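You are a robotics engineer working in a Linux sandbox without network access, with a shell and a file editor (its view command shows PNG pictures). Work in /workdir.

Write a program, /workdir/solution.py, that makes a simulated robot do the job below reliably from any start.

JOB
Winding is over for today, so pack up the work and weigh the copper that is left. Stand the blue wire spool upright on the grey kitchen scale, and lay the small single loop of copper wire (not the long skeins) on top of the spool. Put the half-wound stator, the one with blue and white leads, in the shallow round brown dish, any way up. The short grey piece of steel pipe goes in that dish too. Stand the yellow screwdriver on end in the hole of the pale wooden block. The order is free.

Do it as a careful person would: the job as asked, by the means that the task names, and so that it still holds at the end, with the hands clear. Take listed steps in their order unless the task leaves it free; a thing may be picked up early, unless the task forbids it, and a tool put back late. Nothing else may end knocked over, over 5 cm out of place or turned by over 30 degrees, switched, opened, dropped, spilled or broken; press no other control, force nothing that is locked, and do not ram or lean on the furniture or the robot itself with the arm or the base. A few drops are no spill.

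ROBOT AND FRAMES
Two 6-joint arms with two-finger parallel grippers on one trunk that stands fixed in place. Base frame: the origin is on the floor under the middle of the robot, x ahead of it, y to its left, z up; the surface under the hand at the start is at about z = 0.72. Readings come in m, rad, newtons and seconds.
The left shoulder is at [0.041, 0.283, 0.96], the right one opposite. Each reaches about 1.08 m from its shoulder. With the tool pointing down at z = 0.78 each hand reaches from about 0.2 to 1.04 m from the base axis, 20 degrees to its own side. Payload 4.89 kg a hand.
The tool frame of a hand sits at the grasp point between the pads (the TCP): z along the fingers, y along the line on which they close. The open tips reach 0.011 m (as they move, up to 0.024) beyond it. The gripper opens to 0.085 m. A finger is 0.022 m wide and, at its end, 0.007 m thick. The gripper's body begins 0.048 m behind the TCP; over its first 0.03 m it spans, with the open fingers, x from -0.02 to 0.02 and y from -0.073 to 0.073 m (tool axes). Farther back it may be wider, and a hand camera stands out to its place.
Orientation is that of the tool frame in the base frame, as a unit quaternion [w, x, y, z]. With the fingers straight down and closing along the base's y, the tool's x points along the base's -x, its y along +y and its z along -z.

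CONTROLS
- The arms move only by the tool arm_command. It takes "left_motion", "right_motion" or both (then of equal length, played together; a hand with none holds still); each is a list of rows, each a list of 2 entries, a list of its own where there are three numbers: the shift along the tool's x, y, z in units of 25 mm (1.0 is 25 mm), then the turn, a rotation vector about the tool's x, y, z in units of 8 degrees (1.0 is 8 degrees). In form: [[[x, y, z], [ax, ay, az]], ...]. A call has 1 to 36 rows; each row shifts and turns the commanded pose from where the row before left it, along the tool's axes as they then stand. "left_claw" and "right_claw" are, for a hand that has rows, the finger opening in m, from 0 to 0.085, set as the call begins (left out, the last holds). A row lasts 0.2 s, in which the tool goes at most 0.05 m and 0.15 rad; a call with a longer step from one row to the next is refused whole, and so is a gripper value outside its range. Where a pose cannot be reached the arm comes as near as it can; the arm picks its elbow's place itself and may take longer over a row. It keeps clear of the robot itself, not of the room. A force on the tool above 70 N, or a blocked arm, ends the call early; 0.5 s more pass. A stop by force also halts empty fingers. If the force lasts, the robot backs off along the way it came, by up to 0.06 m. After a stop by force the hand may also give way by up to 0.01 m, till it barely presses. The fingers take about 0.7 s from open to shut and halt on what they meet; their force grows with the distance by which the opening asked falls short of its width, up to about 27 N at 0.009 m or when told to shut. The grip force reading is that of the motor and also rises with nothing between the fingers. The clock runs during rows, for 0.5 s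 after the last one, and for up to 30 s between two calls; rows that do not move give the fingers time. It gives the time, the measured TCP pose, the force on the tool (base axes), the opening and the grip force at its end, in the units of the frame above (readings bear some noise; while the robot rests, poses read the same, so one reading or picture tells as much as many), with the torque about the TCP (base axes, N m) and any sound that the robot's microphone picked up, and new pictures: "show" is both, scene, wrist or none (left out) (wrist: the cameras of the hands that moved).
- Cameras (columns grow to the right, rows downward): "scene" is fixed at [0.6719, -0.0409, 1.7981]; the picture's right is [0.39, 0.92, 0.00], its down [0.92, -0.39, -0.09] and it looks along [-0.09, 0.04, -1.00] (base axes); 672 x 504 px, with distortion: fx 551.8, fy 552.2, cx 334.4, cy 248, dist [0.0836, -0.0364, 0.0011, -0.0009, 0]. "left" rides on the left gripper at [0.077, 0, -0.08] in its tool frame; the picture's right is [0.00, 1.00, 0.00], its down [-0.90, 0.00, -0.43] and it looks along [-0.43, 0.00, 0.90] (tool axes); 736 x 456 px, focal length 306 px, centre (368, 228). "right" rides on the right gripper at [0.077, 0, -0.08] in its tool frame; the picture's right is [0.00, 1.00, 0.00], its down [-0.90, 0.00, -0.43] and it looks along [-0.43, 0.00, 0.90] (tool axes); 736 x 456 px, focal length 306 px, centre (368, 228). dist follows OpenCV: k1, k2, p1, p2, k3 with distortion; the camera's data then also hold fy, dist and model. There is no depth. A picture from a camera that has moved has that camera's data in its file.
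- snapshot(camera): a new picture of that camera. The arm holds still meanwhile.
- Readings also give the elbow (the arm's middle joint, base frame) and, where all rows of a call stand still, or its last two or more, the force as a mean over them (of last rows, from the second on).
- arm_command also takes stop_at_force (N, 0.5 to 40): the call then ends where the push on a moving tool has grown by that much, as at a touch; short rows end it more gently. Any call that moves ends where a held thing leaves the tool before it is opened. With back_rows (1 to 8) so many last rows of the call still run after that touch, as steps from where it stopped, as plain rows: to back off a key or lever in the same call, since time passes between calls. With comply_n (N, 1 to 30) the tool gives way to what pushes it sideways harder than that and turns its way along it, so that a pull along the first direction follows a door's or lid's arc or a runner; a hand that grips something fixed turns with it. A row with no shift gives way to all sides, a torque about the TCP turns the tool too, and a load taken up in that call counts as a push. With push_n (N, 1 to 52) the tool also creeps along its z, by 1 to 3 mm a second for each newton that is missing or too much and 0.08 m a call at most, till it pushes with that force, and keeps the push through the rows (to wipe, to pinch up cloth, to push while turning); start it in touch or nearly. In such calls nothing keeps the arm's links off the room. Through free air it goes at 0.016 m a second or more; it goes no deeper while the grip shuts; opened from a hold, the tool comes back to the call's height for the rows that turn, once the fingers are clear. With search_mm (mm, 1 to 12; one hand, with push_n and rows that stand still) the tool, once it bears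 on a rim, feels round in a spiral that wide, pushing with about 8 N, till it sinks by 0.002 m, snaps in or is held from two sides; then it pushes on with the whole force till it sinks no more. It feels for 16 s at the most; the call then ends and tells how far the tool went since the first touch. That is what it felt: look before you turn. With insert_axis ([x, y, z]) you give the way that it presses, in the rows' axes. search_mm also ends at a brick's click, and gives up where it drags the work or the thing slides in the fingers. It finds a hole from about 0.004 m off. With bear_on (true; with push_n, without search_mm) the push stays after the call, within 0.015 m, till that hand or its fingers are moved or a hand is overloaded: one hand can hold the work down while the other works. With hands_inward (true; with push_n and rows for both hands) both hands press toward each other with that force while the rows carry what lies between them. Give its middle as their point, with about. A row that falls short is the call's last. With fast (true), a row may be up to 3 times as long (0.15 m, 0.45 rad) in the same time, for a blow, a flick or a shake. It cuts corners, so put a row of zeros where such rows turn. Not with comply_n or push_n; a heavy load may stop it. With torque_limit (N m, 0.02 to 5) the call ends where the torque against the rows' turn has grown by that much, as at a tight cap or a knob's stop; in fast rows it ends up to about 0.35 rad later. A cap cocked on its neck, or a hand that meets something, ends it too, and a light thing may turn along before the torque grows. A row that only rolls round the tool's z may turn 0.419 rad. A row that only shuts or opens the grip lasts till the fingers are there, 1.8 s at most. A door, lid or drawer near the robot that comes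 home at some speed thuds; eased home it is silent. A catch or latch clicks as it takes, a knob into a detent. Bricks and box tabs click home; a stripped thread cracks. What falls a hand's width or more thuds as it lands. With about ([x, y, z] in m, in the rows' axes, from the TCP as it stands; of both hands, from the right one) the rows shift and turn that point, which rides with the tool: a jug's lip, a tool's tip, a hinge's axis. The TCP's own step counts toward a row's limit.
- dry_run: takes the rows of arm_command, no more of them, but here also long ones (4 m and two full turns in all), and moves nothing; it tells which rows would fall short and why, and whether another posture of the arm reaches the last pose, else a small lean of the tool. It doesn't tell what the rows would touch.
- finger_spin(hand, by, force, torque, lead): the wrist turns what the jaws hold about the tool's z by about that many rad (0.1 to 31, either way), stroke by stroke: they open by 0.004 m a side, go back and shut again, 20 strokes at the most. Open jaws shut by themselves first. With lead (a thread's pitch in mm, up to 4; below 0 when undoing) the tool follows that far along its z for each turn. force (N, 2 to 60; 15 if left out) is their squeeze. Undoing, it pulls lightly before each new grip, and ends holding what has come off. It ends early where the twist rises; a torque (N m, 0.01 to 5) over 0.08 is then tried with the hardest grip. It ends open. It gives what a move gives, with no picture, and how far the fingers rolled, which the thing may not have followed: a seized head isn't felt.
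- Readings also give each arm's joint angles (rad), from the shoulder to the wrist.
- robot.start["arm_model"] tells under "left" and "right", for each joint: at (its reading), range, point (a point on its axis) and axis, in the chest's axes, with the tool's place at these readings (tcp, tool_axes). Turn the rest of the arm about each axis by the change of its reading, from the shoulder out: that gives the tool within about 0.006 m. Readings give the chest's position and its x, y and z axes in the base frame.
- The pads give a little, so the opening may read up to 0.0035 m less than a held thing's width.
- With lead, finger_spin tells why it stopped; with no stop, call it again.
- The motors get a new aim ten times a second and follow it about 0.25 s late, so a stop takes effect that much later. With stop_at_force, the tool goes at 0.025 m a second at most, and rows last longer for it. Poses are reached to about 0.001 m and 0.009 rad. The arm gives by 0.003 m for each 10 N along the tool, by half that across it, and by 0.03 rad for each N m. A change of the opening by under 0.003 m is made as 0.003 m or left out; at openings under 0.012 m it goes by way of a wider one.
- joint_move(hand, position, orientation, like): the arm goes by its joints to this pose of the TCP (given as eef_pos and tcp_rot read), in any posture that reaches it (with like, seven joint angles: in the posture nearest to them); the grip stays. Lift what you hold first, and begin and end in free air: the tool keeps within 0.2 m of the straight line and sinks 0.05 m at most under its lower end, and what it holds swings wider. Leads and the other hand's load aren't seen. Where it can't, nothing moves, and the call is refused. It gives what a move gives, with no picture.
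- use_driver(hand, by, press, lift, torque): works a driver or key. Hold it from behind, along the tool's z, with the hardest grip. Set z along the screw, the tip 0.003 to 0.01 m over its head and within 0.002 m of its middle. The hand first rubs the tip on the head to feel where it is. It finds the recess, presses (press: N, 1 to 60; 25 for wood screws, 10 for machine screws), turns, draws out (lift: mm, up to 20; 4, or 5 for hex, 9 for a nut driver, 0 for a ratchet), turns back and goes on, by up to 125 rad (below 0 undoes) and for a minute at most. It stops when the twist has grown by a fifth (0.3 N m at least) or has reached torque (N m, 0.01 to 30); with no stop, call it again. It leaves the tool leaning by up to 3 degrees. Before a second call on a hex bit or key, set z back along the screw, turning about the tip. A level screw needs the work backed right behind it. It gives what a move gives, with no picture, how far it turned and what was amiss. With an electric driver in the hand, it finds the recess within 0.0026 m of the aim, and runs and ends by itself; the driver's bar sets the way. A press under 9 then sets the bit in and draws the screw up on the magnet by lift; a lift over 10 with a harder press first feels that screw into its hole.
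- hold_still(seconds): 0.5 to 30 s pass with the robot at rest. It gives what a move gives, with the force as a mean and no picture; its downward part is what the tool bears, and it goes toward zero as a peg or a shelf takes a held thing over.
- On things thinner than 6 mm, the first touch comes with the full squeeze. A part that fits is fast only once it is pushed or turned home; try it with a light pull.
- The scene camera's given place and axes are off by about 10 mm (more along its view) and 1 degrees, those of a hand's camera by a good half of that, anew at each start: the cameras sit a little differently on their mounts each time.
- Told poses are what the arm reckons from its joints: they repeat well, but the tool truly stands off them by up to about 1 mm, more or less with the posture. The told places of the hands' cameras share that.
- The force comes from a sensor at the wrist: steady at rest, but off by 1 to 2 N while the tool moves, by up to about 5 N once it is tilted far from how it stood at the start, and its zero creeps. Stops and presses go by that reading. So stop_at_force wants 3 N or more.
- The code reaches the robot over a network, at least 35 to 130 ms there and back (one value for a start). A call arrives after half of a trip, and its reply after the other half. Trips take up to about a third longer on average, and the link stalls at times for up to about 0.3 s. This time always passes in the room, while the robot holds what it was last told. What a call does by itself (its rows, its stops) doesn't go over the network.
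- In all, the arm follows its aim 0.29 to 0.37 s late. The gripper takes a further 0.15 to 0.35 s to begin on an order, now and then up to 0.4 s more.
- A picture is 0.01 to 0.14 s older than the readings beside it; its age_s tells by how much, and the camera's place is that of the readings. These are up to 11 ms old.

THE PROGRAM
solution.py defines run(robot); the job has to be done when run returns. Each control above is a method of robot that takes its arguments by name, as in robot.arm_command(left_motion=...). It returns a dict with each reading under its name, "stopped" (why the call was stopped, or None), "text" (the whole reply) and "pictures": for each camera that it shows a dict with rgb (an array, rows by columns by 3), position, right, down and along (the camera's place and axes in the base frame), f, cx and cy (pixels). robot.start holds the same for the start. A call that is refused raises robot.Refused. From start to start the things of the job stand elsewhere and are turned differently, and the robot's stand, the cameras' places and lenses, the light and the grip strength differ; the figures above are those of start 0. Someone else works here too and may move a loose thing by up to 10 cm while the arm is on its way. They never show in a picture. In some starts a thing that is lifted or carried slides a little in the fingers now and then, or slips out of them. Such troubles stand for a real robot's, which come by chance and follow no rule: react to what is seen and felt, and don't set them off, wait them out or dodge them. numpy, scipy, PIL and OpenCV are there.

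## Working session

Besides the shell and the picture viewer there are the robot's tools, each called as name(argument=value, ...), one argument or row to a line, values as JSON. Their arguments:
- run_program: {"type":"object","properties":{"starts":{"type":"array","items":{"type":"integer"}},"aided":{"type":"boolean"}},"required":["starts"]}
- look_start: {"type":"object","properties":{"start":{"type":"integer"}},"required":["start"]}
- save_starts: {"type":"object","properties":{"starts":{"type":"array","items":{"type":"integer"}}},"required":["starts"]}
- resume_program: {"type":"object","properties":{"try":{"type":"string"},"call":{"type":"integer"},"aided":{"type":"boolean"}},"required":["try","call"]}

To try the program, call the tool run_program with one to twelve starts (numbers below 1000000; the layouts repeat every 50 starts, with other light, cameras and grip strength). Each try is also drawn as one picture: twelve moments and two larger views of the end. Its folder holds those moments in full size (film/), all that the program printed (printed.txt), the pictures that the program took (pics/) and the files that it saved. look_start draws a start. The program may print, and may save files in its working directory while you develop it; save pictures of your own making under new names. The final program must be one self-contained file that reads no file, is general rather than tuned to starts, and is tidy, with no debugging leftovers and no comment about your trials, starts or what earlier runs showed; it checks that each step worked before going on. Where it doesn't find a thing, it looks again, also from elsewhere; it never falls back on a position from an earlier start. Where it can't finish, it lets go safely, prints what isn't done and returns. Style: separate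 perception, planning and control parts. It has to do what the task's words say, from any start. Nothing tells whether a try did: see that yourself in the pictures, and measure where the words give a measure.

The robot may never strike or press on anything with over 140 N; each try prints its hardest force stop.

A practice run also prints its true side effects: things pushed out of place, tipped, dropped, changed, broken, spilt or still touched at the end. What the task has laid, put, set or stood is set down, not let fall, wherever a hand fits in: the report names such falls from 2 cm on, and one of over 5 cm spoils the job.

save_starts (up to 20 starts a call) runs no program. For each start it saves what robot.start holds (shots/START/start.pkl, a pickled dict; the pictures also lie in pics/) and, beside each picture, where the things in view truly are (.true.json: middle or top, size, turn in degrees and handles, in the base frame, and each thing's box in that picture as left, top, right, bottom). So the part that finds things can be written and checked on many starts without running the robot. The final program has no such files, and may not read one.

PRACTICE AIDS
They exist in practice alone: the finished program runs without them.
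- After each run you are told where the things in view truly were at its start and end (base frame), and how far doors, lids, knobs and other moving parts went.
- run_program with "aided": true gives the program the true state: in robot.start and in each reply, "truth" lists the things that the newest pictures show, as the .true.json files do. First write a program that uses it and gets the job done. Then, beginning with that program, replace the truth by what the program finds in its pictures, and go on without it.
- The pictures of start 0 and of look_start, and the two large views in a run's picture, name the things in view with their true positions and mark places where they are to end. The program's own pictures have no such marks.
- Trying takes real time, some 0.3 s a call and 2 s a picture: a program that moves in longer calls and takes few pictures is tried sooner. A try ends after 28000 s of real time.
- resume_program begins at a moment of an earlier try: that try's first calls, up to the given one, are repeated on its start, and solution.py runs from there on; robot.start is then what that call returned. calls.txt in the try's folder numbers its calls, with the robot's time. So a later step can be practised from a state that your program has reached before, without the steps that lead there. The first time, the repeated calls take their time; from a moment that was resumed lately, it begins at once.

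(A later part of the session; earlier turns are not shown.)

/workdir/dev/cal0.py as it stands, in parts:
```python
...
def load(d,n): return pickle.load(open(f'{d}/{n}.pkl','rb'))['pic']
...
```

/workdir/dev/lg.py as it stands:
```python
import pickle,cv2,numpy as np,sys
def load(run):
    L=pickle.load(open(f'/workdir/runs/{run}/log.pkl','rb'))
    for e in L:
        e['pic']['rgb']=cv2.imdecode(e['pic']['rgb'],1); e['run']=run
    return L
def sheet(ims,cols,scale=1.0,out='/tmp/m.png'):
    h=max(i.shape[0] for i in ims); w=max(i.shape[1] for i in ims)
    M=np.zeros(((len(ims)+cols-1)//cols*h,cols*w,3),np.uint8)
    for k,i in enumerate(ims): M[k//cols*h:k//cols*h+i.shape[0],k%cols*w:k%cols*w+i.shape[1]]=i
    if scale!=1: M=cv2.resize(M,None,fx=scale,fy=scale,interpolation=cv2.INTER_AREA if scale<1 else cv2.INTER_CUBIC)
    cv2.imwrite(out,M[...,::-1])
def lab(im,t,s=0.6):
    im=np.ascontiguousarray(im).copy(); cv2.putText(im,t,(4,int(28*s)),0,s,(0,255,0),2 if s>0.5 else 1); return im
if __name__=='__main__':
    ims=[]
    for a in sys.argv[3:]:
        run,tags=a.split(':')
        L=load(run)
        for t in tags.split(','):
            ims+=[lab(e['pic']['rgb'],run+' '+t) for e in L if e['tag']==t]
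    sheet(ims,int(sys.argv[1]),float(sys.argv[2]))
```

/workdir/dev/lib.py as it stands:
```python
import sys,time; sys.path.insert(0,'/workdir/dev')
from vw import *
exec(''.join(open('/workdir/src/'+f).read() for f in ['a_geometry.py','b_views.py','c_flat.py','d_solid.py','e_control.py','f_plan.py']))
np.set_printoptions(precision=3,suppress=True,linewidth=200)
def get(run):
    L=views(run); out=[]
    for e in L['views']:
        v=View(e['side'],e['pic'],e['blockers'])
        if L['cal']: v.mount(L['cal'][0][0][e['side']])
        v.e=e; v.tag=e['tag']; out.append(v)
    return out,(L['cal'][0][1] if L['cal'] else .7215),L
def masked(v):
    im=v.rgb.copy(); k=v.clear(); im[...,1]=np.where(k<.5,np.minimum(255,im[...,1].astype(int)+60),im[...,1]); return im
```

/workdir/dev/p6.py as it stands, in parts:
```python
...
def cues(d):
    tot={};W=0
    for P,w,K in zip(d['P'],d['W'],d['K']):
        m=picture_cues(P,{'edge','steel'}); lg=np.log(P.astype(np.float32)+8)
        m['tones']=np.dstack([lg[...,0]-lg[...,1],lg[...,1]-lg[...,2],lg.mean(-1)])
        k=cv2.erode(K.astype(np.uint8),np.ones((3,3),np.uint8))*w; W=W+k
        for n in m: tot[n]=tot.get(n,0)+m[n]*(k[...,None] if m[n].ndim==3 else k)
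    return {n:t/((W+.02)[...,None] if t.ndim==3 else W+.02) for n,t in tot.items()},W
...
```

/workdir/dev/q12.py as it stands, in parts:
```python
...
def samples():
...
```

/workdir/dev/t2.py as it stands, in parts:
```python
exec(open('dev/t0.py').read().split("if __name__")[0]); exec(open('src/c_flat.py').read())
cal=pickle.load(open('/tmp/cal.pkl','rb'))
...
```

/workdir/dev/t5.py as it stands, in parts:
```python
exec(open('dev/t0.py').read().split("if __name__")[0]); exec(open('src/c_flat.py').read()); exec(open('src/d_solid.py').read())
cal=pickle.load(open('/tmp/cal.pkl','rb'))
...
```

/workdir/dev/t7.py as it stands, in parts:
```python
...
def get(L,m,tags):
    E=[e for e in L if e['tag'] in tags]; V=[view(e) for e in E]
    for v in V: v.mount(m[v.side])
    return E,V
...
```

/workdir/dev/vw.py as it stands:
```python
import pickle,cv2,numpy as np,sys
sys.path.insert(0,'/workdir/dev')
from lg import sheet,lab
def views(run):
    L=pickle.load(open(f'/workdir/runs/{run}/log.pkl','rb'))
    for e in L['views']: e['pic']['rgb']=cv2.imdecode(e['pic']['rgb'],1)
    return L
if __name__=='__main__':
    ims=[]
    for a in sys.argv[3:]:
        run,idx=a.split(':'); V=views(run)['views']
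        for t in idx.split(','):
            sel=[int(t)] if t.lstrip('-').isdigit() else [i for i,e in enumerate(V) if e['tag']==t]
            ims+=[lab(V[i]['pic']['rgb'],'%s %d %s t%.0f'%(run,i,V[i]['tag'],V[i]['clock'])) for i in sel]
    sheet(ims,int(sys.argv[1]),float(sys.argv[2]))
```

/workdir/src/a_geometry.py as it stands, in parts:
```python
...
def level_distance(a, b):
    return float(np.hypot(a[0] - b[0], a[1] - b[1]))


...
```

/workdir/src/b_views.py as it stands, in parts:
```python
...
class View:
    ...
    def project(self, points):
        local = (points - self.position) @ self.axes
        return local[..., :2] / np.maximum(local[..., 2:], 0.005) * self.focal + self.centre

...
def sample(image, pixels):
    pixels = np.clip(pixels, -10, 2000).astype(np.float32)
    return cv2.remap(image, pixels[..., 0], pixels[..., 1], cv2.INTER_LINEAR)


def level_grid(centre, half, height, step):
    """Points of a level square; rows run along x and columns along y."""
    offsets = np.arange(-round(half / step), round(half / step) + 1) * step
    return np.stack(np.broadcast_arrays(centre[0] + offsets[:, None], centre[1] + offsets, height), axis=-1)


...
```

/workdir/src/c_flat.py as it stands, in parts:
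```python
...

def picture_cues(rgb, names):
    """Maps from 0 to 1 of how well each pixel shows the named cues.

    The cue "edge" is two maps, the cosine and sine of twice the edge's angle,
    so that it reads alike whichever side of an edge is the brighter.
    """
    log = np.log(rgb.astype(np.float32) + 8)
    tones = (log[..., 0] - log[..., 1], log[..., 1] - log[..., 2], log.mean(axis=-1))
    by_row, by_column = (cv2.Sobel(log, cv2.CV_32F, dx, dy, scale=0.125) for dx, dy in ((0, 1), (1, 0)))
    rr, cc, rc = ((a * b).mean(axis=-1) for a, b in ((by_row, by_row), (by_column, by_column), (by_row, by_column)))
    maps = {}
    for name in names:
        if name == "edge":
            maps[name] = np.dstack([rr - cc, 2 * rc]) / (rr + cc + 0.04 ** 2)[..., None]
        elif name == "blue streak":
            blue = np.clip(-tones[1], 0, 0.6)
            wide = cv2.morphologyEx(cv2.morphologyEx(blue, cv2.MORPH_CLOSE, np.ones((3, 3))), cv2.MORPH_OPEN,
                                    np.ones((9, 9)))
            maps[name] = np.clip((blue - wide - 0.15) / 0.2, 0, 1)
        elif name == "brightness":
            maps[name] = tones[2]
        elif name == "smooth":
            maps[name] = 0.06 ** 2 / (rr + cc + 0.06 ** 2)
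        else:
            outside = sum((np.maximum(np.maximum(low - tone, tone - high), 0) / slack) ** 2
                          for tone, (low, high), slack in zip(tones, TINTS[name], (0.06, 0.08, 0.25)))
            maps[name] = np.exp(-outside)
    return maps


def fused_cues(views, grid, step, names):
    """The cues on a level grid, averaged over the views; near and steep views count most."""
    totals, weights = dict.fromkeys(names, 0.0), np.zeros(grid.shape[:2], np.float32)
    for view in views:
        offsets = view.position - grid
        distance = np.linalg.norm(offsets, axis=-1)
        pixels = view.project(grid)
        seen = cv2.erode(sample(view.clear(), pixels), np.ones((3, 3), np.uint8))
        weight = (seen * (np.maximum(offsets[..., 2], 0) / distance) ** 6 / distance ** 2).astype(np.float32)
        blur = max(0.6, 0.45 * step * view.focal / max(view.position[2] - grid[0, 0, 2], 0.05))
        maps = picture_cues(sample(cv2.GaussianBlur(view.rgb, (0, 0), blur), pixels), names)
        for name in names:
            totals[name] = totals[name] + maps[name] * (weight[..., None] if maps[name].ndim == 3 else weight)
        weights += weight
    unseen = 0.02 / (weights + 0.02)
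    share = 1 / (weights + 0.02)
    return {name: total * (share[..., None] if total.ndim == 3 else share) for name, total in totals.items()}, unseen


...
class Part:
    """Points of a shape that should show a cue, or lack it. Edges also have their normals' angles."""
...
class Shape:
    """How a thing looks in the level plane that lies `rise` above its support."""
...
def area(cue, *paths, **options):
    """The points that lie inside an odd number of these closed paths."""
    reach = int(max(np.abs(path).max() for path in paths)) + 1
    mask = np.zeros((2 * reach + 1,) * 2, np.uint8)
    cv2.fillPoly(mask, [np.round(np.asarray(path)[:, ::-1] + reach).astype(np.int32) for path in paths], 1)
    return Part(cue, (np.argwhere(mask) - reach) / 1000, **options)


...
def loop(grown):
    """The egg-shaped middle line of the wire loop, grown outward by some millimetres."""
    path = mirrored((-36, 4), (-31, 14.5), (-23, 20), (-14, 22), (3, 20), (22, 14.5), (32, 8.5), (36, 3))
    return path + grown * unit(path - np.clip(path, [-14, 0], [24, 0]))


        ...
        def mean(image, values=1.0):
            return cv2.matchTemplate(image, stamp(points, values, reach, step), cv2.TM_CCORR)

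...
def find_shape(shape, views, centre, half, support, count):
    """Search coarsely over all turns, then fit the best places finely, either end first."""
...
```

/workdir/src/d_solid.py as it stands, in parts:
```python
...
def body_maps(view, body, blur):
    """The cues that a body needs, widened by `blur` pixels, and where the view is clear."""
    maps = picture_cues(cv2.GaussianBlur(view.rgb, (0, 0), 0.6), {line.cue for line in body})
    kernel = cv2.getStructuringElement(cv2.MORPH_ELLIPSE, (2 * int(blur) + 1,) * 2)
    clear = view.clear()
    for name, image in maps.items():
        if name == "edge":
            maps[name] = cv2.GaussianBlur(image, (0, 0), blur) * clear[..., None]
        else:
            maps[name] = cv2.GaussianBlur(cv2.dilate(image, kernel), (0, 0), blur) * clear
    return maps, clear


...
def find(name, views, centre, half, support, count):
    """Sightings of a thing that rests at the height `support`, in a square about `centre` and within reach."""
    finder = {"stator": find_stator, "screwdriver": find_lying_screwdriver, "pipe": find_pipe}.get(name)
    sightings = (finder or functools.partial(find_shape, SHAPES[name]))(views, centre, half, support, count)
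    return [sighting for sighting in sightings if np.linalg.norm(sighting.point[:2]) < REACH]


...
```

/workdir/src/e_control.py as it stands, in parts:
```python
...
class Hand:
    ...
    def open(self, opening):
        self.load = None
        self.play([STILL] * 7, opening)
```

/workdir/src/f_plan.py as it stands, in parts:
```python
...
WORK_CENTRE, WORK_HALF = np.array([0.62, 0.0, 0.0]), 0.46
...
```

View /tmp/m.png

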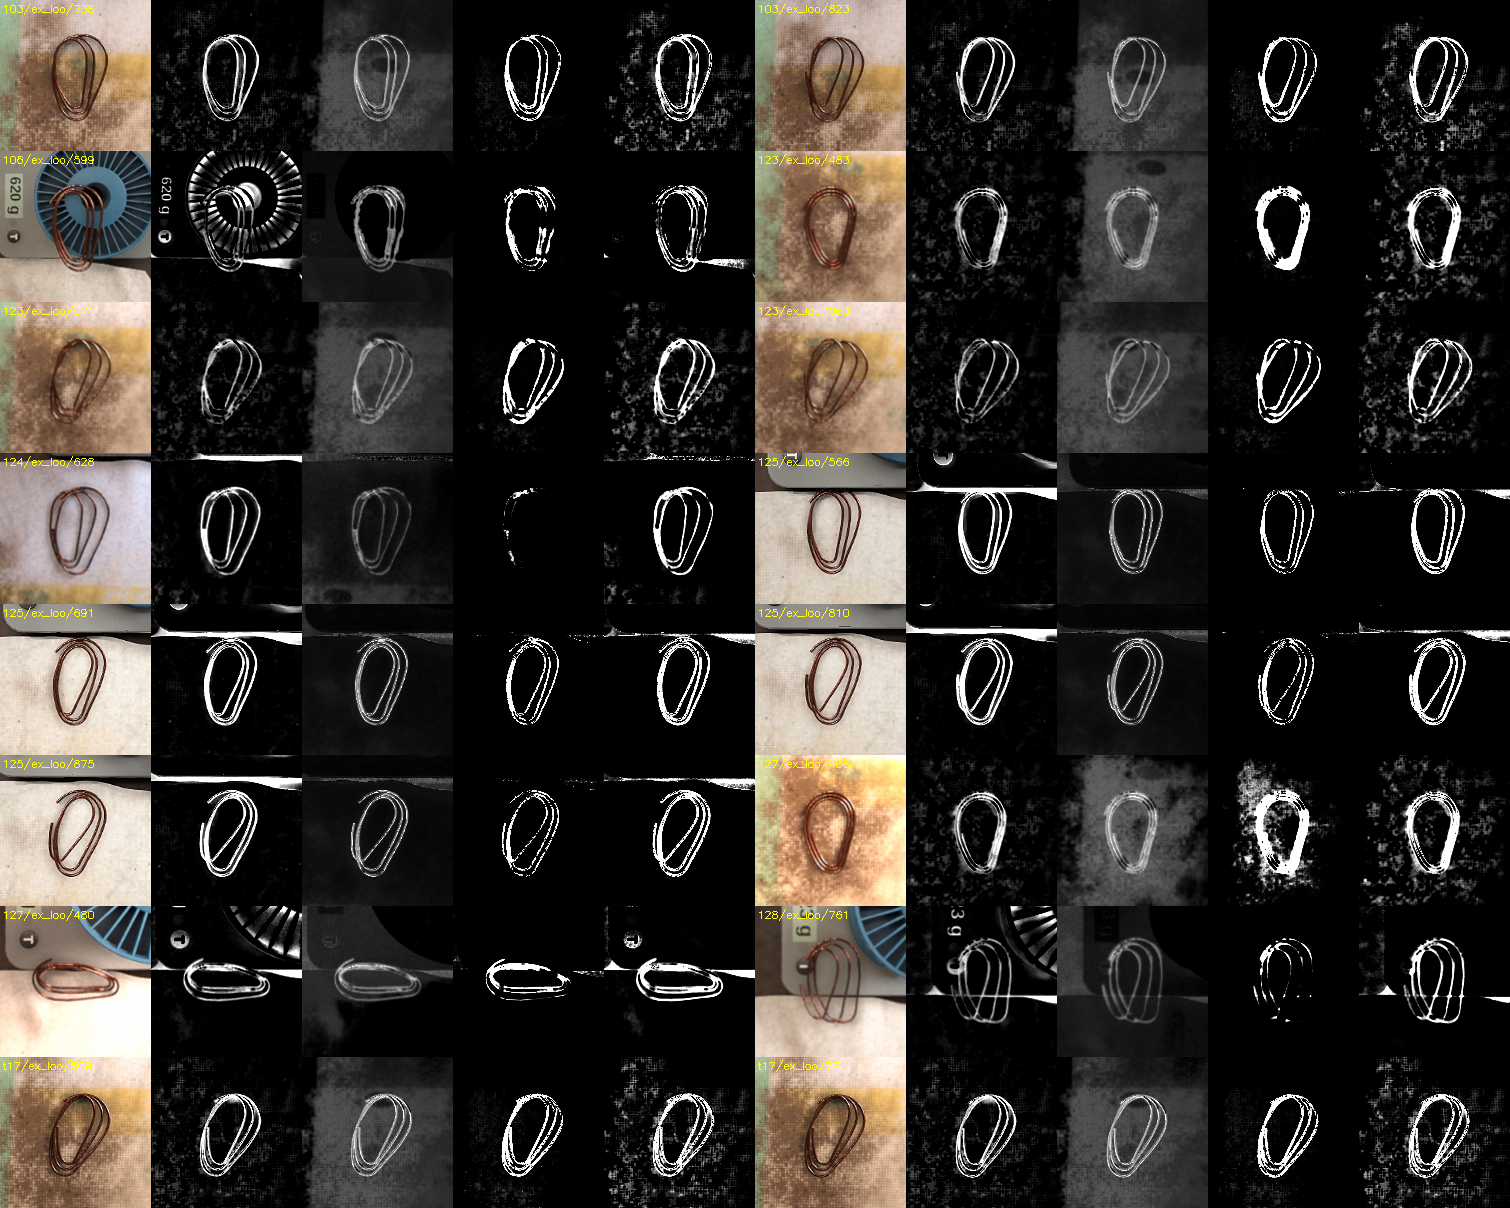

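```bash
cd /workdir; cp -r src /tmp/src_027; python3 - <<'E'
p='src/c_flat.py'; s=open(p).read()
def rep(a,b):
    global s
    assert s.count(a)==1,(s.count(a),a); s=s.replace(a,b)
rep('''def picture_cues(rgb, names):
    """Maps from 0 to 1 of how well each pixel shows the named cues.
''','''def disc(radius):
    return cv2.getStructuringElement(cv2.MORPH_ELLIPSE, (2 * int(radius) + 1,) * 2)


def wire_cue(redness, step):
    """Where thin streaks are redder than what lies beside them."""
    redness = cv2.GaussianBlur(np.maximum(redness, 0), (0, 0), 0.0008 / step)
    return np.clip((cv2.morphologyEx(redness, cv2.MORPH_TOPHAT, disc(0.008 / step)) - W0) / W1, 0, 1)

W0, W1, W2, W3 = 0.1, 0.08, 0.005, 0.003

def picture_cues(rgb, names, step=0.001):
    """Maps from 0 to 1 of how well each pixel, `step` wide, shows the named cues.
''')
rep('''        elif name == "brightness":
''','''        elif name == "wire":
            maps[name] = wire_cue(tones[0], step)
        elif name == "near wire":
            maps[name] = cv2.GaussianBlur(cv2.dilate(wire_cue(tones[0], step), disc(W2 / step)), (0, 0), W3 / step)
        elif name == "brightness":
''')
rep("blur), pixels), names)","blur), pixels), names, step)")
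open(p,'w').write(s)
p='src/d_solid.py'; s=open(p).read()
rep('''    kernel = cv2.getStructuringElement(cv2.MORPH_ELLIPSE, (2 * int(blur) + 1,) * 2)
''','')
rep("cv2.dilate(image, kernel)","cv2.dilate(image, disc(blur))")
open(p,'w').write(s)
E
cd dev; cat > q13.py <<'E'
from q12 import *
tiles=[]; seen=set()
SS=samples()
for s in SS:
    if s['tag']!='ex_loop' or level_distance(s['aim'],s['t'])>.1 or (s['run'],tuple(s['t'].round(2))) in seen: continue
    if not(s['t'][2]>.7235 or s['run'][-3:] in('123','127')) or s['name'][:3] in('125','t17') and s['clock']>600: continue
    seen.add((s['run'],tuple(s['t'].round(2))))
    sup_=s['z']+(.106 if s['t'][2]>.8 else 0)
    g=level_grid(s['t'],.17,sup_+.002,.0019); v=s['views'][1]
    im=sample(v.rgb,v.project(g)); c,_=fused_cues(s['views'],g,.0019,['wire','near wire'])
    u=lambda a:np.repeat((np.clip(a,0,1)*255).astype(np.uint8)[...,None],3,2)
    im=im.copy(); cv2.putText(im,s['name'],(2,12),0,.35,(255,255,0),1)
    tiles.append(np.hstack([im,u(c['wire']),u(c['near wire'])]))
n=3
while len(tiles)%n: tiles.append(tiles[0]*0)
cv2.imwrite('/tmp/m.png',np.vstack([np.hstack(tiles[k:k+n]) for k in range(0,len(tiles),n)])[...,::-1])
E
python3 q13.py
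```

```text
(no output)
```

View /tmp/m.png

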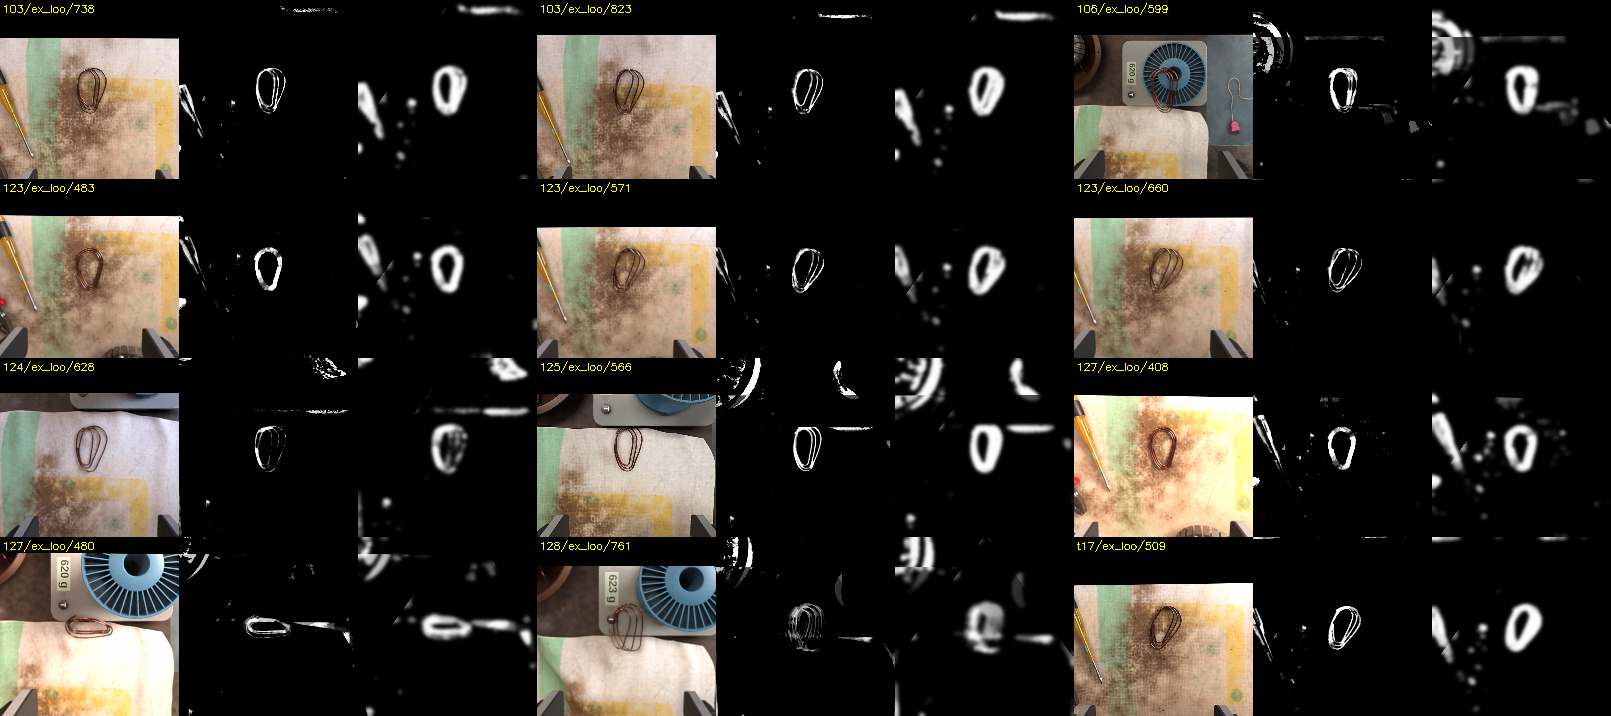

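```bash
cd /workdir/dev; cat > q14.py <<'E'
from q12 import *
import q1,lib
G=find.__globals__
def shape(kind):
    if kind=='A':
        ring=area("near wire",loop(2),loop(-2)); p=ring.points
        parts=[Part("near wire",p[m]) for m in (p[:,0]<-.024,p[:,0]>.024,(abs(p[:,0])<=.024)&(p[:,1]>0),(abs(p[:,0])<=.024)&(p[:,1]<0))]
        return Shape(.002,360,parts+[area("near wire",loop(30),loop(20),lacking=True,weight=6)])
SH=shape('A')
def ev(S,sh,verbose=True):
    T=[];F=[]
    for s in S:
        sup_=s['z']+(.106 if s['t'][2]>.8 and s['tag']!='survey' else 0)
        c,half,n=(WORK_CENTRE,WORK_HALF,4) if s['tag']=='survey' else (s['aim'],.125,3)
        R=[q for q in find_shape(sh,s['views'],c,half,sup_,n) if np.hypot(*q.point[:2])<1.05]
        t=[q for q in R if level_distance(q.point,s['t'])<.018]; f=[q for q in R if level_distance(q.point,s['t'])>.03]
        inside=np.abs(s['t']-c)[:2].max()<half and not(s['tag']=='survey' and s['t'][2]>.8)
        near=lambda q:min(s['truth'],key=lambda k:level_distance(s['truth'][k],q.point))[:12]
        o='%-16s z%.0f %s %s'%(s['name'],s['t'][2]*1e3,'%.2f e%s y%.0f'%(t[0].score,((t[0].point-s['t'])[:2]*1e3).round(),t[0].yaw) if t else 'MISS' if inside else '-','| %.2f %s'%(f[0].score,near(f[0])) if f else '')
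        if verbose and (inside or f and f[0].score>.3): print(o,flush=True)
if __name__=='__main__':
    S=samples(); k=int(sys.argv[1]); ev(S[k::2],SH)
E
(python3 q14.py 0 > /tmp/o0 &  python3 q14.py 1 > /tmp/o1; wait); sort /tmp/o0 /tmp/o1 | paste - - | column -t -s$'\t'
```

```text
bash: column: command not found
```

```bash
sort /tmp/o0 /tmp/o1 | tr -s ' ' | sed 's/\.\]/]/; s/\. / /; s/ex_//' 
```

```text
103/loo/628 z723 0.84 e[1 2] y-1 | 0.37 taped screwd
103/loo/661 z723 0.84 e[1 1] y-1 | 0.51 pliers handl
103/loo/673 z723 0.84 e[1 2] y-1 | 0.42 taped screwd
103/loo/738 z724 0.84 e[-0 0] y-3 | 0.34 taped screwd
103/loo/823 z725 0.84 e[1 0] y-12 | 0.32 taped screwd
103/spo/880 z828 0.83 e[-0 1] y0 | 0.33 small copper
103/survey/5 z723 0.83 e[1 1] y0 | 0.53 pipe drift
106/loo/524 z723 0.84 e[2 1] y-1 | 0.34 taped screwd
106/loo/599 z828 0.83 e[-1 0] y-1 | 0.38 kitchen scal
106/spo/589 z828 0.84 e[-1 0] y-1 | 0.24 blue wire sp
106/survey/5 z723 0.82 e[-0 1] y0 | 0.58 pipe drift
109/loo/521 z723 0.84 e[1 1] y0 | 0.30 taped screwd
109/survey/5 z723 0.83 e[1 1] y0 | 0.52 pipe drift
111/loo/431 z723 0.84 e[1 0] y0 | 0.31 taped screwd
111/spo/494 z827 0.80 e[-2 -1] y0 | 0.29 blue wire sp
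111/survey/4 z723 0.82 e[1 0] y2 | 0.57 pipe drift
114/loo/562 z723 0.84 e[1 0] y-1 | 0.30 taped screwd
114/loo/597 z723 0.84 e[2 0] y0 | 0.37 stator beari
114/loo/610 z723 0.84 e[1 1] y0 | 0.30 taped screwd
114/spo/673 z827 0.84 e[-2 0] y-2 | 0.27 kitchen scal
114/survey/4 z723 0.82 e[-0 1] y0 | 0.53 pipe drift
121/loo/554 z723 0.83 e[1 1] y1 | 0.29 taped screwd
121/spo/615 z827 0.80 e[-2 -2] y-1 | 0.35 blue wire sp
121/survey/4 z723 0.80 e[-0 1] y-1 | 0.52 pipe drift
123/loo/483 z723 0.83 e[2 1] y0 | 0.28 taped screwd
123/loo/571 z724 0.84 e[ 1 -1] y-20 | 0.29 taped screwd
123/loo/660 z725 0.84 e[ 0 -0] y-25 | 0.23 small copper
123/loo/730 z725 0.83 e[ 0 -1] y-24 | 0.21 small copper
123/loo/745 z725 - | 0.50 thin copper 
123/loo/758 z725 - | 0.52 pliers handl
123/loo/830 z725 0.84 e[ 1 -1] y-24 | 0.23 small copper
123/loo/845 z725 - | 0.49 thin copper 
123/loo/857 z725 - | 0.52 pliers handl
123/survey/5 z723 0.81 e[-0 1] y1 | 0.54 pipe drift
123/survey/671 z725 0.75 e[ 0 -1] y-22 | 0.54 packing plat
123/survey/772 z725 0.68 e[-2 -1] y-26 | 0.51 pliers
124/loo/556 z723 0.83 e[1 0] y0 | 0.27 taped screwd
124/loo/628 z724 0.67 e[ 4 -0] y2 | 0.34 blue wire sp
124/loo/643 z724 0.76 e[ 1 -2] y-7 | 0.28 taped screwd
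124/loo/712 z724 0.66 e[-0 -3] y-11 | 0.50 blue wire sp
124/loo/731 z724 - | 0.50 thin copper 
124/loo/743 z724 - | 0.51 pliers handl
124/loo/811 z724 - | 0.49 thin copper 
124/loo/823 z724 - | 0.52 pliers handl
124/loo/839 z724 0.68 e[ 0 -3] y-10 | 0.42 blue wire sp
124/survey/1213 z724 0.64 e[-2 -0] y178 | 0.51 pliers handl
124/survey/5 z723 0.81 e[-0 -0] y1 | 0.51 pipe drift
124/survey/654 z724 0.64 e[-2 -0] y-180 | 0.52 packing plat
124/survey/758 z724 MISS | 0.51 packing plat
125/loo/491 z723 0.84 e[2 2] y-1 | 0.33 taped screwd
125/loo/566 z724 0.83 e[ 2 -0] y-3 | 0.48 pipe drift
125/loo/626 z724 0.81 e[ 2 -0] y-10 | 0.53 pipe drift
125/loo/691 z724 0.80 e[-3 1] y177 | 0.52 pipe drift
125/loo/751 z724 0.79 e[-4 1] y179 | 0.47 pipe drift
125/loo/810 z724 0.76 e[-4 1] y179 | 0.40 pipe drift
125/loo/875 z724 0.75 e[-2 0] y172 | 0.35 blue wire sp
125/loo/935 z724 0.72 e[ 8 -0] y-17 | 0.35 small copper
125/survey/6 z723 0.84 e[0 1] y0 | 0.57 pipe drift
126/loo/512 z723 0.85 e[2 0] y1 | 0.30 taped screwd
126/spo/575 z827 0.84 e[1 0] y3 | 0.37 ceiling fan 
126/survey/4 z723 0.82 e[ 1 -1] y2 | 0.54 pipe drift
127/loo/408 z723 0.80 e[ 3 -0] y3 | 0.41 taped screwd
127/loo/480 z733 0.67 e[ 2 -3] y87 | 0.28 small copper
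127/loo/495 z733 - | 0.34 taped screwd
127/loo/562 z733 0.72 e[ 1 -2] y88 | 0.33 small copper
127/loo/581 z733 - | 0.49 thin copper 
127/loo/592 z733 - | 0.52 pliers handl
127/loo/661 z733 0.73 e[ 1 -2] y87 | 0.33 small copper
127/loo/680 z733 - | 0.49 thin copper 
127/loo/691 z733 - | 0.51 pliers handl
127/survey/5 z723 0.80 e[ 2 -0] y1 | 0.51 pliers handl
127/survey/505 z733 0.65 e[-1 -2] y89 | 0.51 pliers handl
127/survey/607 z733 0.59 e[-1 -4] y88 | 0.52 packing plat
128/loo/676 z723 0.80 e[3 1] y7 | 0.36 taped screwd
128/loo/761 z741 0.62 e[-1 -3] y-20 | 0.58 ceiling fan 
128/loo/777 z741 - | 0.35 taped screwd
128/loo/843 z741 - | 0.49 thin copper 
128/loo/858 z741 0.63 e[ 3 -2] y-8 | 0.49 half-wound s
128/loo/878 z741 - | 0.51 pliers handl
128/loo/946 z741 - | 0.49 thin copper 
128/loo/958 z741 - | 0.51 pliers handl
128/loo/970 z741 - | 0.52 pliers handl
128/survey/4 z723 0.80 e[1 1] y1 | 0.52 pipe drift
128/survey/439 z723 0.80 e[ 2 -0] y6 | 0.54 packing plat
128/survey/788 z741 0.63 e[-1 0] y1 | 0.54 packing plat
128/survey/892 z741 0.54 e[-2 -7] y-158 | 0.54 packing plat
t17/loo/423 z723 0.84 e[2 2] y-2 | 0.35 taped screwd
t17/loo/509 z724 0.85 e[1 0] y-23 | 0.36 taped screwd
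t17/loo/676 z723 0.84 e[1 2] y-2 | 0.36 taped screwd
t17/loo/771 z724 0.85 e[1 0] y-22 | 0.34 taped screwd
t17/loo/836 z724 0.85 e[1 1] y-21 | 0.28 small copper
t17/loo/852 z724 - | 0.51 pliers handl
t17/loo/863 z724 - | 0.51 pliers handl
t17/loo/932 z724 0.85 e[2 0] y-21 | 0.28 small copper
t17/loo/948 z724 - | 0.51 pliers handl
t17/loo/958 z724 - | 0.51 pliers handl
t17/spo/570 z828 0.83 e[1 1] y-7 | 0.36 half-wound s
t17/survey/209 z723 0.83 e[1 2] y0 | 0.52 packing plat
t17/survey/294 z723 0.83 e[1 2] y-1 | 0.53 packing plat
t17/survey/5 z723 0.82 e[1 1] y-1 | 0.52 pipe drift
t17/survey/5 z723 0.83 e[1 2] y0 | 0.52 pipe drift
t17/survey/781 z724 0.85 e[1 1] y-22 | 0.52 packing plat
t17/survey/877 z724 0.84 e[1 1] y-22 | 0.52 packing plat
t68/loo/523 z723 0.84 e[3 1] y-1 | 0.36 taped screwd
t68/spo/585 z827 0.83 e[-1 0] y-1 | 0.35 blue wire sp
t68/survey/4 z723 0.84 e[2 1] y1 | 0.57 pipe drift
t70/loo/437 z723 0.83 e[2 1] y0 | 0.29 woven sack
t70/spo/500 z827 0.83 e[-1 -1] y0 | 0.48 tool drawer
t70/survey/4 z723 0.83 e[1 1] y0 | 0.56 pipe drift
```

```bash
cd /workdir/dev; cat > q15.py <<'E'
from q12 import *
G=find.__globals__
def shape(w,a,b,extra=0):
    p=area("near wire",loop(2),loop(-2)).points
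    parts=[Part("near wire",p[m]) for m in (p[:,0]<-.024,p[:,0]>.024,(abs(p[:,0])<=.024)&(p[:,1]>0),(abs(p[:,0])<=.024)&(p[:,1]<0))]
    return Shape(.002,360,parts+[area("near wire",loop(b),loop(a),lacking=True,weight=w)])
S=samples()
keep=('103/survey/5','106/survey/5','123/ex_loo/745','123/ex_loo/758','123/survey/772','124/ex_loo/628','124/ex_loo/712','124/survey/654','125/ex_loo/626','125/ex_loo/935','127/ex_loo/480','127/survey/607','128/ex_loo/761','128/ex_loo/858','128/survey/892','t70/ex_spo/500','127/ex_loo/408','128/ex_loo/676','123/ex_loo/660')
S=[s for s in S if s['name'] in keep]
for cfg in eval(sys.argv[1]):
    G['W0'],G['W1'],G['W2'],G['W3']=cfg[:4]; sh=shape(*cfg[4:]); T=[];F=[]
    for s in S:
        sup_=s['z']+(.106 if s['t'][2]>.8 and s['tag']!='survey' else 0)
        c,half,n=(WORK_CENTRE,WORK_HALF,4) if s['tag']=='survey' else (s['aim'],.125,3)
        R=[q for q in find_shape(sh,s['views'],c,half,sup_,n) if np.hypot(*q.point[:2])<1.05]
        t=[q for q in R if level_distance(q.point,s['t'])<.018]; f=[q for q in R if level_distance(q.point,s['t'])>.03]
        if np.abs(s['t']-c)[:2].max()<half: T.append('%02.0f'%(t[0].score*100) if t else '--')
        F.append(f[0].score if f else 0)
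    print(cfg,' '.join(T),'| F',np.sort(F)[-4:].round(2),flush=True)
E
(python3 q15.py "[(.1,.08,.005,.003,12,20,30),(.07,.08,.005,.003,12,20,30),(.05,.08,.005,.003,8,20,30),(.07,.08,.005,.003,12,18,26)]" > /tmp/o0 &  python3 q15.py "[(.07,.06,.007,.003,10,22,32),(.07,.08,.004,.003,14,18,28),(.07,.08,.005,.003,16,22,36),(.07,.08,.005,.002,20,20,30)]" > /tmp/o1; wait); cat /tmp/o0 /tmp/o1
```

```text
(0.1, 0.08, 0.005, 0.003, 12, 20, 30) 82 79 83 67 66 63 65 77 63 76 63 54 78 58 59 48 82 | F [0.43 0.44 0.44 0.53]
(0.07, 0.08, 0.005, 0.003, 12, 20, 30) 79 75 81 73 75 71 76 74 60 63 64 56 73 58 58 49 82 | F [0.42 0.42 0.45 0.47]
(0.05, 0.08, 0.005, 0.003, 8, 20, 30) 73 71 76 73 79 74 80 77 65 55 66 60 69 62 62 54 82 | F [0.47 0.47 0.48 0.5 ]
(0.07, 0.08, 0.005, 0.003, 12, 18, 26) 81 79 78 69 72 68 73 73 64 70 64 55 77 50 50 44 82 | F [0.4  0.4  0.41 0.48]
(0.07, 0.06, 0.007, 0.003, 10, 22, 32) 74 70 81 78 80 74 80 72 57 48 65 58 69 61 60 53 80 | F [0.43 0.43 0.44 0.47]
(0.07, 0.08, 0.004, 0.003, 14, 18, 28) 80 77 78 68 68 64 67 74 63 68 61 53 74 51 51 44 81 | F [0.37 0.38 0.39 0.45]
(0.07, 0.08, 0.005, 0.003, 16, 22, 36) 74 68 83 72 71 65 68 74 57 56 58 53 67 61 62 49 79 | F [0.36 0.4  0.41 0.41]
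(0.07, 0.08, 0.005, 0.002, 20, 20, 30) 78 73 82 74 77 72 77 72 53 56 61 49 72 54 54 41 83 | F [0.37 0.38 0.38 0.4 ]
```

```bash
cd /workdir; sed -n 1,62p src/c_flat.py; grep -n "loop" src/c_flat.py src/d_solid.py; ls /tmp/loops.pkl
```

```text
# ---------------------------------------------------------------- picture cues

# Ranges of log(red/green), log(green/blue) and log(brightness).
TINTS = {
    "spool blue": ((-0.8, -0.22), (-0.5, -0.12), (2.5, 6.0)),
    "dish brown": ((0.24, 0.6), (0.03, 0.32), (2.5, 5.2)),
    "pale wood": ((0.14, 0.38), (0.2, 0.6), (4.0, 6.0)),
    "light grey": ((-0.08, 0.1), (-0.12, 0.1), (4.5, 6.0)),
    "steel": ((-0.08, 0.2), (-0.12, 0.2), (3.5, 5.0)),
    "copper": ((0.42, 1.0), (0.2, 0.7), (2.5, 6.0)),
    "reddish": ((0.22, 1.3), (-0.3, 0.6), (2.5, 6.0)),
    "amber": ((0.08, 0.6), (0.75, 4.0), (3.5, 6.0)),
    "black": ((-0.12, 0.2), (-0.15, 0.25), (0.0, 4.2)),
    "white": ((-0.08, 0.15), (-0.12, 0.15), (5.0, 6.0)),
}
UNSEEN = 0.3


def disc(radius):
    return cv2.getStructuringElement(cv2.MORPH_ELLIPSE, (2 * int(radius) + 1,) * 2)


def wire_cue(redness, step):
    """Where thin streaks are redder than what lies beside them."""
    redness = cv2.GaussianBlur(np.maximum(redness, 0), (0, 0), 0.0008 / step)
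    return np.clip((cv2.morphologyEx(redness, cv2.MORPH_TOPHAT, disc(0.008 / step)) - W0) / W1, 0, 1)

W0, W1, W2, W3 = 0.1, 0.08, 0.005, 0.003

def picture_cues(rgb, names, step=0.001):
    """Maps from 0 to 1 of how well each pixel, `step` wide, shows the named cues.

    The cue "edge" is two maps, the cosine and sine of twice the edge's angle,
    so that it reads alike whichever side of an edge is the brighter.
    """
    log = np.log(rgb.astype(np.float32) + 8)
    tones = (log[..., 0] - log[..., 1], log[..., 1] - log[..., 2], log.mean(axis=-1))
    by_row, by_column = (cv2.Sobel(log, cv2.CV_32F, dx, dy, scale=0.125) for dx, dy in ((0, 1), (1, 0)))
    rr, cc, rc = ((a * b).mean(axis=-1) for a, b in ((by_row, by_row), (by_column, by_column), (by_row, by_column)))
    maps = {}
    for name in names:
        if name == "edge":
            maps[name] = np.dstack([rr - cc, 2 * rc]) / (rr + cc + 0.04 ** 2)[..., None]
        elif name == "blue streak":
            blue = np.clip(-tones[1], 0, 0.6)
            wide = cv2.morphologyEx(cv2.morphologyEx(blue, cv2.MORPH_CLOSE, np.ones((3, 3))), cv2.MORPH_OPEN,
                                    np.ones((9, 9)))
            maps[name] = np.clip((blue - wide - 0.15) / 0.2, 0, 1)
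        elif name == "wire":
            maps[name] = wire_cue(tones[0], step)
        elif name == "near wire":
            maps[name] = cv2.GaussianBlur(cv2.dilate(wire_cue(tones[0], step), disc(W2 / step)), (0, 0), W3 / step)
        elif name == "brightness":
            maps[name] = tones[2]
        elif name == "smooth":
            maps[name] = 0.06 ** 2 / (rr + cc + 0.06 ** 2)
        else:
            outside = sum((np.maximum(np.maximum(low - tone, tone - high), 0) / slack) ** 2
                          for tone, (low, high), slack in zip(tones, TINTS[name], (0.06, 0.08, 0.25)))
            maps[name] = np.exp(-outside)
    return maps
src/c_flat.py:146:def loop(grown):
src/c_flat.py:147:    """The egg-shaped middle line of the wire loop, grown outward by some millimetres."""
src/c_flat.py:165:    "loop": Shape(0.002, 360, [
src/c_flat.py:166:        edges(loop(4.5)), edges(loop(-4.5)),
src/c_flat.py:167:        area("copper", loop(3), loop(-3)), area("copper", loop(-8), lacking=True, weight=0.5),
src/c_flat.py:168:        area("copper", loop(22), loop(10), lacking=True, weight=3)]),
src/d_solid.py:188:SURE = {"spool": 0.45, "scale": 0.6, "dish": 0.58, "block": 0.58, "loop": 0.37, "pipe": 0.38, "stator": 0.52,
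/tmp/loops.pkl
```

```bash
cd /workdir; cat > dev/q16.py <<'E'
import pickle,sys,glob,numpy as np
exec(open('/workdir/src/a_geometry.py').read()); tr=lambda o:np.sqrt(.057**2-(o/2-.0062)**2)-.033
for run in sys.argv[1:]:
  for d in sorted(glob.glob('/workdir/runs/%s*'%run)):
    L=pickle.load(open(d+'/log.pkl','rb')); C=[c for c in L['calls'] if c[1]!='dry_run']; first=True
    for i,(tag,m,a,r) in enumerate(C):
        for s in('left','right'):
            if abs(a.get(s+'_claw',0)-0.0578)<1e-4 and first:
                first=False
                f0=np.mean([C[j][3][s+'_force'][2] for j in (i-2,i-3,i-4)]); fl=C[i-1][3][s+'_eef_pos'][2]-tr(C[i-1][3][s+'_width'])
                print(d[-3:],'floor %.1f'%(fl*1e3),'gap',' '.join('%.1f'%((x[3][s+'_eef_pos'][2]-tr(x[3][s+'_width'])-fl)*1e3) for x in C[i:i+6]),' Fz',' '.join('%.1f'%(x[3][s+'_force'][2]-f0) for x in C[i-1:i+6]),' mean %.1f'%np.mean([x[3][s+'_force'][2]-f0 for x in C[i+3:i+6]]))
E
python3 dev/q16.py 027 026 025_start17
```

```text
103 floor 721.5 gap 0.3 0.2 0.2 0.3 0.4 0.4  Fz 1.2 0.3 0.6 -0.0 -0.1 -0.1 0.2  mean -0.0
106 floor 721.9 gap 0.1 0.7 0.1 0.2 0.2 0.2  Fz 0.4 -0.5 -0.9 0.6 -0.2 0.1 -0.0  mean -0.0
109 floor 722.0 gap 0.5 0.4 -0.0 0.2 0.5 0.5  Fz 1.6 0.3 0.3 0.9 1.0 -0.3 -0.3  mean 0.1
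111 floor 721.6 gap 0.2 0.4 0.3 0.3 0.3 0.3  Fz 1.4 1.7 0.6 2.1 2.0 2.6 2.6  mean 2.4
114 floor 721.6 gap -0.2 -0.1 -0.0 0.1 0.1 0.1  Fz 0.8 0.4 1.1 0.1 -0.6 -0.3 -0.2  mean -0.4
121 floor 721.3 gap 0.4 -0.1 0.3 -0.2 0.1 0.1  Fz 1.0 0.1 2.5 0.6 2.3 1.2 1.2  mean 1.6
123 floor 722.2 gap -0.1 -0.1 0.7 0.6 0.4 0.4  Fz 1.0 1.1 -0.3 0.6 0.6 1.8 1.8  mean 1.4
124 floor 721.6 gap 0.1 0.0 0.3 0.0 0.3 0.3  Fz 0.6 -0.1 0.0 0.1 0.6 -0.3 -0.4  mean -0.0
125 floor 721.2 gap 0.2 0.1 0.1 0.1 0.5 0.5  Fz 0.7 0.4 0.5 0.7 0.3 -0.4 -0.2  mean -0.1
126 floor 722.3 gap 0.1 0.2 0.2 0.1 0.3 0.3  Fz 1.1 2.0 0.3 0.3 1.5 -0.3 -0.2  mean 0.4
127 floor 722.6 gap -0.3 -0.0 0.2 0.6 0.2 0.2  Fz 0.9 1.1 0.6 -0.2 -0.4 0.6 0.8  mean 0.4
128 floor 722.2 gap -0.1 0.6 0.0 -0.1 0.2 0.2  Fz 0.9 0.3 0.2 2.2 1.6 -0.1 0.1  mean 0.5
t15 floor 722.0 gap -0.0 -0.0 0.0 0.3 0.1 0.1  Fz 1.1 1.4 0.7 -0.4 -0.2 -0.1 0.0  mean -0.1
t17 floor 722.8 gap -0.1 0.1 0.6 0.8 0.4 0.4  Fz 1.3 0.5 0.1 -0.1 -0.5 0.6 0.6  mean 0.3
t52 floor 721.9 gap 0.1 -0.2 -0.0 0.3 0.1 0.1  Fz 0.3 0.4 2.5 0.4 -0.4 0.6 0.6  mean 0.3
t55 floor 721.8 gap 0.0 0.1 0.1 0.0 0.6 0.6  Fz 1.3 0.5 0.4 -0.1 -0.6 -0.9 -1.2  mean -0.9
t57 floor 722.1 gap -0.1 0.1 -0.2 0.4 0.1 0.1  Fz 1.7 1.6 0.5 2.2 0.2 1.8 2.0  mean 1.3
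t60 floor 721.4 gap 0.0 0.2 0.1 0.1 0.7 0.7  Fz 1.0 -0.1 -0.1 -0.2 -0.1 -0.6 -0.5  mean -0.4
t62 floor 722.0 gap 0.3 0.3 0.0 0.3 0.2 0.2  Fz 0.8 0.8 1.4 1.4 1.0 1.1 1.4  mean 1.1
t63 floor 721.7 gap -0.1 0.0 0.3 0.5 0.1 0.1  Fz 0.6 0.5 -0.1 -1.1 -0.7 0.5 0.4  mean 0.1
t66 floor 721.0 gap -0.2 0.4 0.4 0.1 0.2 0.2  Fz 1.4 1.2 -0.1 -0.4 0.1 -0.1 -0.3  mean -0.1
t68 floor 722.1 gap 0.1 -0.2 -0.1 0.3 -0.0 -0.0  Fz 1.1 0.0 1.4 0.0 -0.4 0.5 0.7  mean 0.3
t69 floor 722.2 gap -0.2 0.1 0.0 -0.1 0.1 0.1  Fz 0.9 2.1 0.9 0.7 1.9 1.3 1.3  mean 1.5
t70 floor 722.3 gap -0.1 -0.2 -0.0 0.4 0.0 0.0  Fz 1.4 1.4 0.8 0.3 -1.0 -0.7 -0.4  mean -0.7
t17 floor 722.7 gap 0.1 0.1 0.7 0.3 0.5 0.5  Fz 0.8 0.0 -0.1 0.3 0.9 0.9 0.8  mean 0.9
```

```bash
cd /workdir; python3 - <<'E'
import pickle
L=pickle.load(open('runs/027_start124/log.pkl','rb')); C=L['calls']; clock=0; n=0
for i,(tag,m,a,r) in enumerate(C):
    if m!='dry_run': clock=r.get('clock',clock)
    if m=='dry_run' and clock>920 and n<19:
        n+=1; print(i,a,r['text'].replace('\n',' ')[:330])
E
python3 dev/vw.py 3 0.7 027_start124:-33,-32,-31 2>&1 | tail -1; python3 - <<'E'
import pickle
L=pickle.load(open('/workdir/runs/027_start124/log.pkl','rb'))
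print([(i,v['tag'],round(v['clock'])) for i,v in enumerate(L['views']) if 900<v['clock']<990]); print(L['views'][-30]['truth']['taped screwdriver'])
E
```

```text
264 {'right_motion': 15} right hand would fall short: row 5, 6 (row 5: the arm would meet the robot's body; short by 0.071 m and 0.0 rad; another posture of the arm reaches the last pose)
265 {'right_motion': 15} right hand would fall short: row 4, 5, 6, 7 (row 4: the arm would meet the robot's body; short by 0.072 m and 0.052 rad; another posture of the arm reaches the last pose)
266 {'right_motion': 15} right hand would fall short: row 5, 6 (row 5: the arm would meet the robot's body; short by 0.051 m and 0.0 rad; another posture of the arm reaches the last pose)
269 {'left_motion': 19} left hand would fall short: row 7, 8, 9, 10, 11, 12, 17, 18, 19 (row 7: the arm would meet the other arm; short by 0.065 m and 0.0 rad; no clear posture reaches the last pose from here; it does with the tool turned by [0.14, 0.0, 0.506] rad about the base axes)
270 {'left_motion': 19} left hand would fall short: row 7, 8, 9, 10, 11, 12, 17, 18, 19 (row 7: the arm would meet the other arm; short by 0.089 m and 0.017 rad; no clear posture reaches the last pose from here; it does with the tool turned by [0.14, 0.0, 0.506] rad about the base axes)
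271 {'left_motion': 19} left hand would fall short: row 7, 8, 9, 10, 11, 17, 18, 19 (row 7: the arm would meet the other arm; short by 0.048 m and 0.0 rad; no clear posture reaches the last pose from here; it does with the tool turned by [0.14, 0.0, 0.506] rad about the base axes)
272 {'right_motion': 16} right hand would fall short: row 5, 6 (row 5: the arm would meet the robot's body; short by 0.071 m and 0.0 rad; another posture of the arm reaches the last pose)
273 {'right_motion': 16} right hand would fall short: row 3, 4, 5, 6, 7 (row 3: the arm would meet the robot's body; short by 0.009 m and 0.0 rad; another posture of the arm reaches the last pose)
274 {'right_motion': 16} right hand would fall short: row 5, 6 (row 5: the arm would meet the robot's body; short by 0.051 m and 0.0 rad; another posture of the arm reaches the last pose)
275 {'left_motion': 20} left hand would fall short: row 7, 8, 9, 10, 11, 12, 16, 17, 18, 19, 20 (row 7: the arm would meet the other arm; short by 0.065 m and 0.0 rad; no clear posture reaches the last pose from here)
276 {'left_motion': 20} left hand would fall short: row 7, 8, 9, 10, 11, 12, 16, 17, 18, 19, 20 (row 7: the arm would meet the other arm; short by 0.089 m and 0.017 rad; no clear posture reaches the last pose from here)
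277 {'left_motion': 20} left hand would fall short: row 7, 8, 9, 10, 11, 12, 16, 17, 18, 19, 20 (row 7: the arm would meet the other arm; short by 0.048 m and 0.0 rad; no clear posture reaches the last pose from here)
278 {'right_motion': 17} right hand would fall short: row 5, 6 (row 5: the arm would meet the robot's body; short by 0.071 m and 0.0 rad; another posture of the arm reaches the last pose)
279 {'right_motion': 17} right hand would fall short: row 3, 4, 5, 6, 7 (row 3: the arm would meet the robot's body; short by 0.009 m and 0.0 rad; another posture of the arm reaches the last pose)
280 {'right_motion': 17} right hand would fall short: row 5, 6 (row 5: the arm would meet the robot's body; short by 0.051 m and 0.0 rad; another posture of the arm reaches the last pose)
281 {'left_motion': 21} left hand would fall short: row 7, 8, 9, 10, 11, 12, 17, 18, 19, 20, 21 (row 7: the arm would meet the other arm; short by 0.065 m and 0.0 rad; no clear posture reaches the last pose from here)
282 {'left_motion': 21} left hand would fall short: row 7, 8, 9, 10, 11, 12, 17, 18, 19, 20, 21 (row 7: the arm would meet the other arm; short by 0.089 m and 0.017 rad; no clear posture reaches the last pose from here)
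283 {'left_motion': 21} left hand would fall short: row 7, 8, 9, 10, 11, 12, 17, 18, 19, 20, 21 (row 7: the arm would meet the other arm; short by 0.048 m and 0.0 rad; no clear posture reaches the last pose from here)
290 {'right_motion': 15} right hand would fall short: row 5, 6 (row 5: the arm would meet the robot's body; short by 0.071 m and 0.0 rad; another posture of the arm reaches the last pose)
[(127, 'ex_block', 933), (128, 'ex_block', 936), (129, 'ex_block', 940), (130, 'ex_screwdriver', 945), (131, 'ex_screwdriver', 948), (132, 'ex_screwdriver', 951), (133, 'ex_screwdriver', 967), (134, 'ex_screwdriver', 970), (135, 'ex_screwdriver', 973), (136, 'ex_block', 989)]
{'name': 'taped screwdriver', 'centre': [0.292, -0.267, 0.753], 'size': [0.194, 0.019, 0.022], 'yaw': 8.0, 'tilt': 90, 'foot_top_z': [0.72, 0.787]}
```

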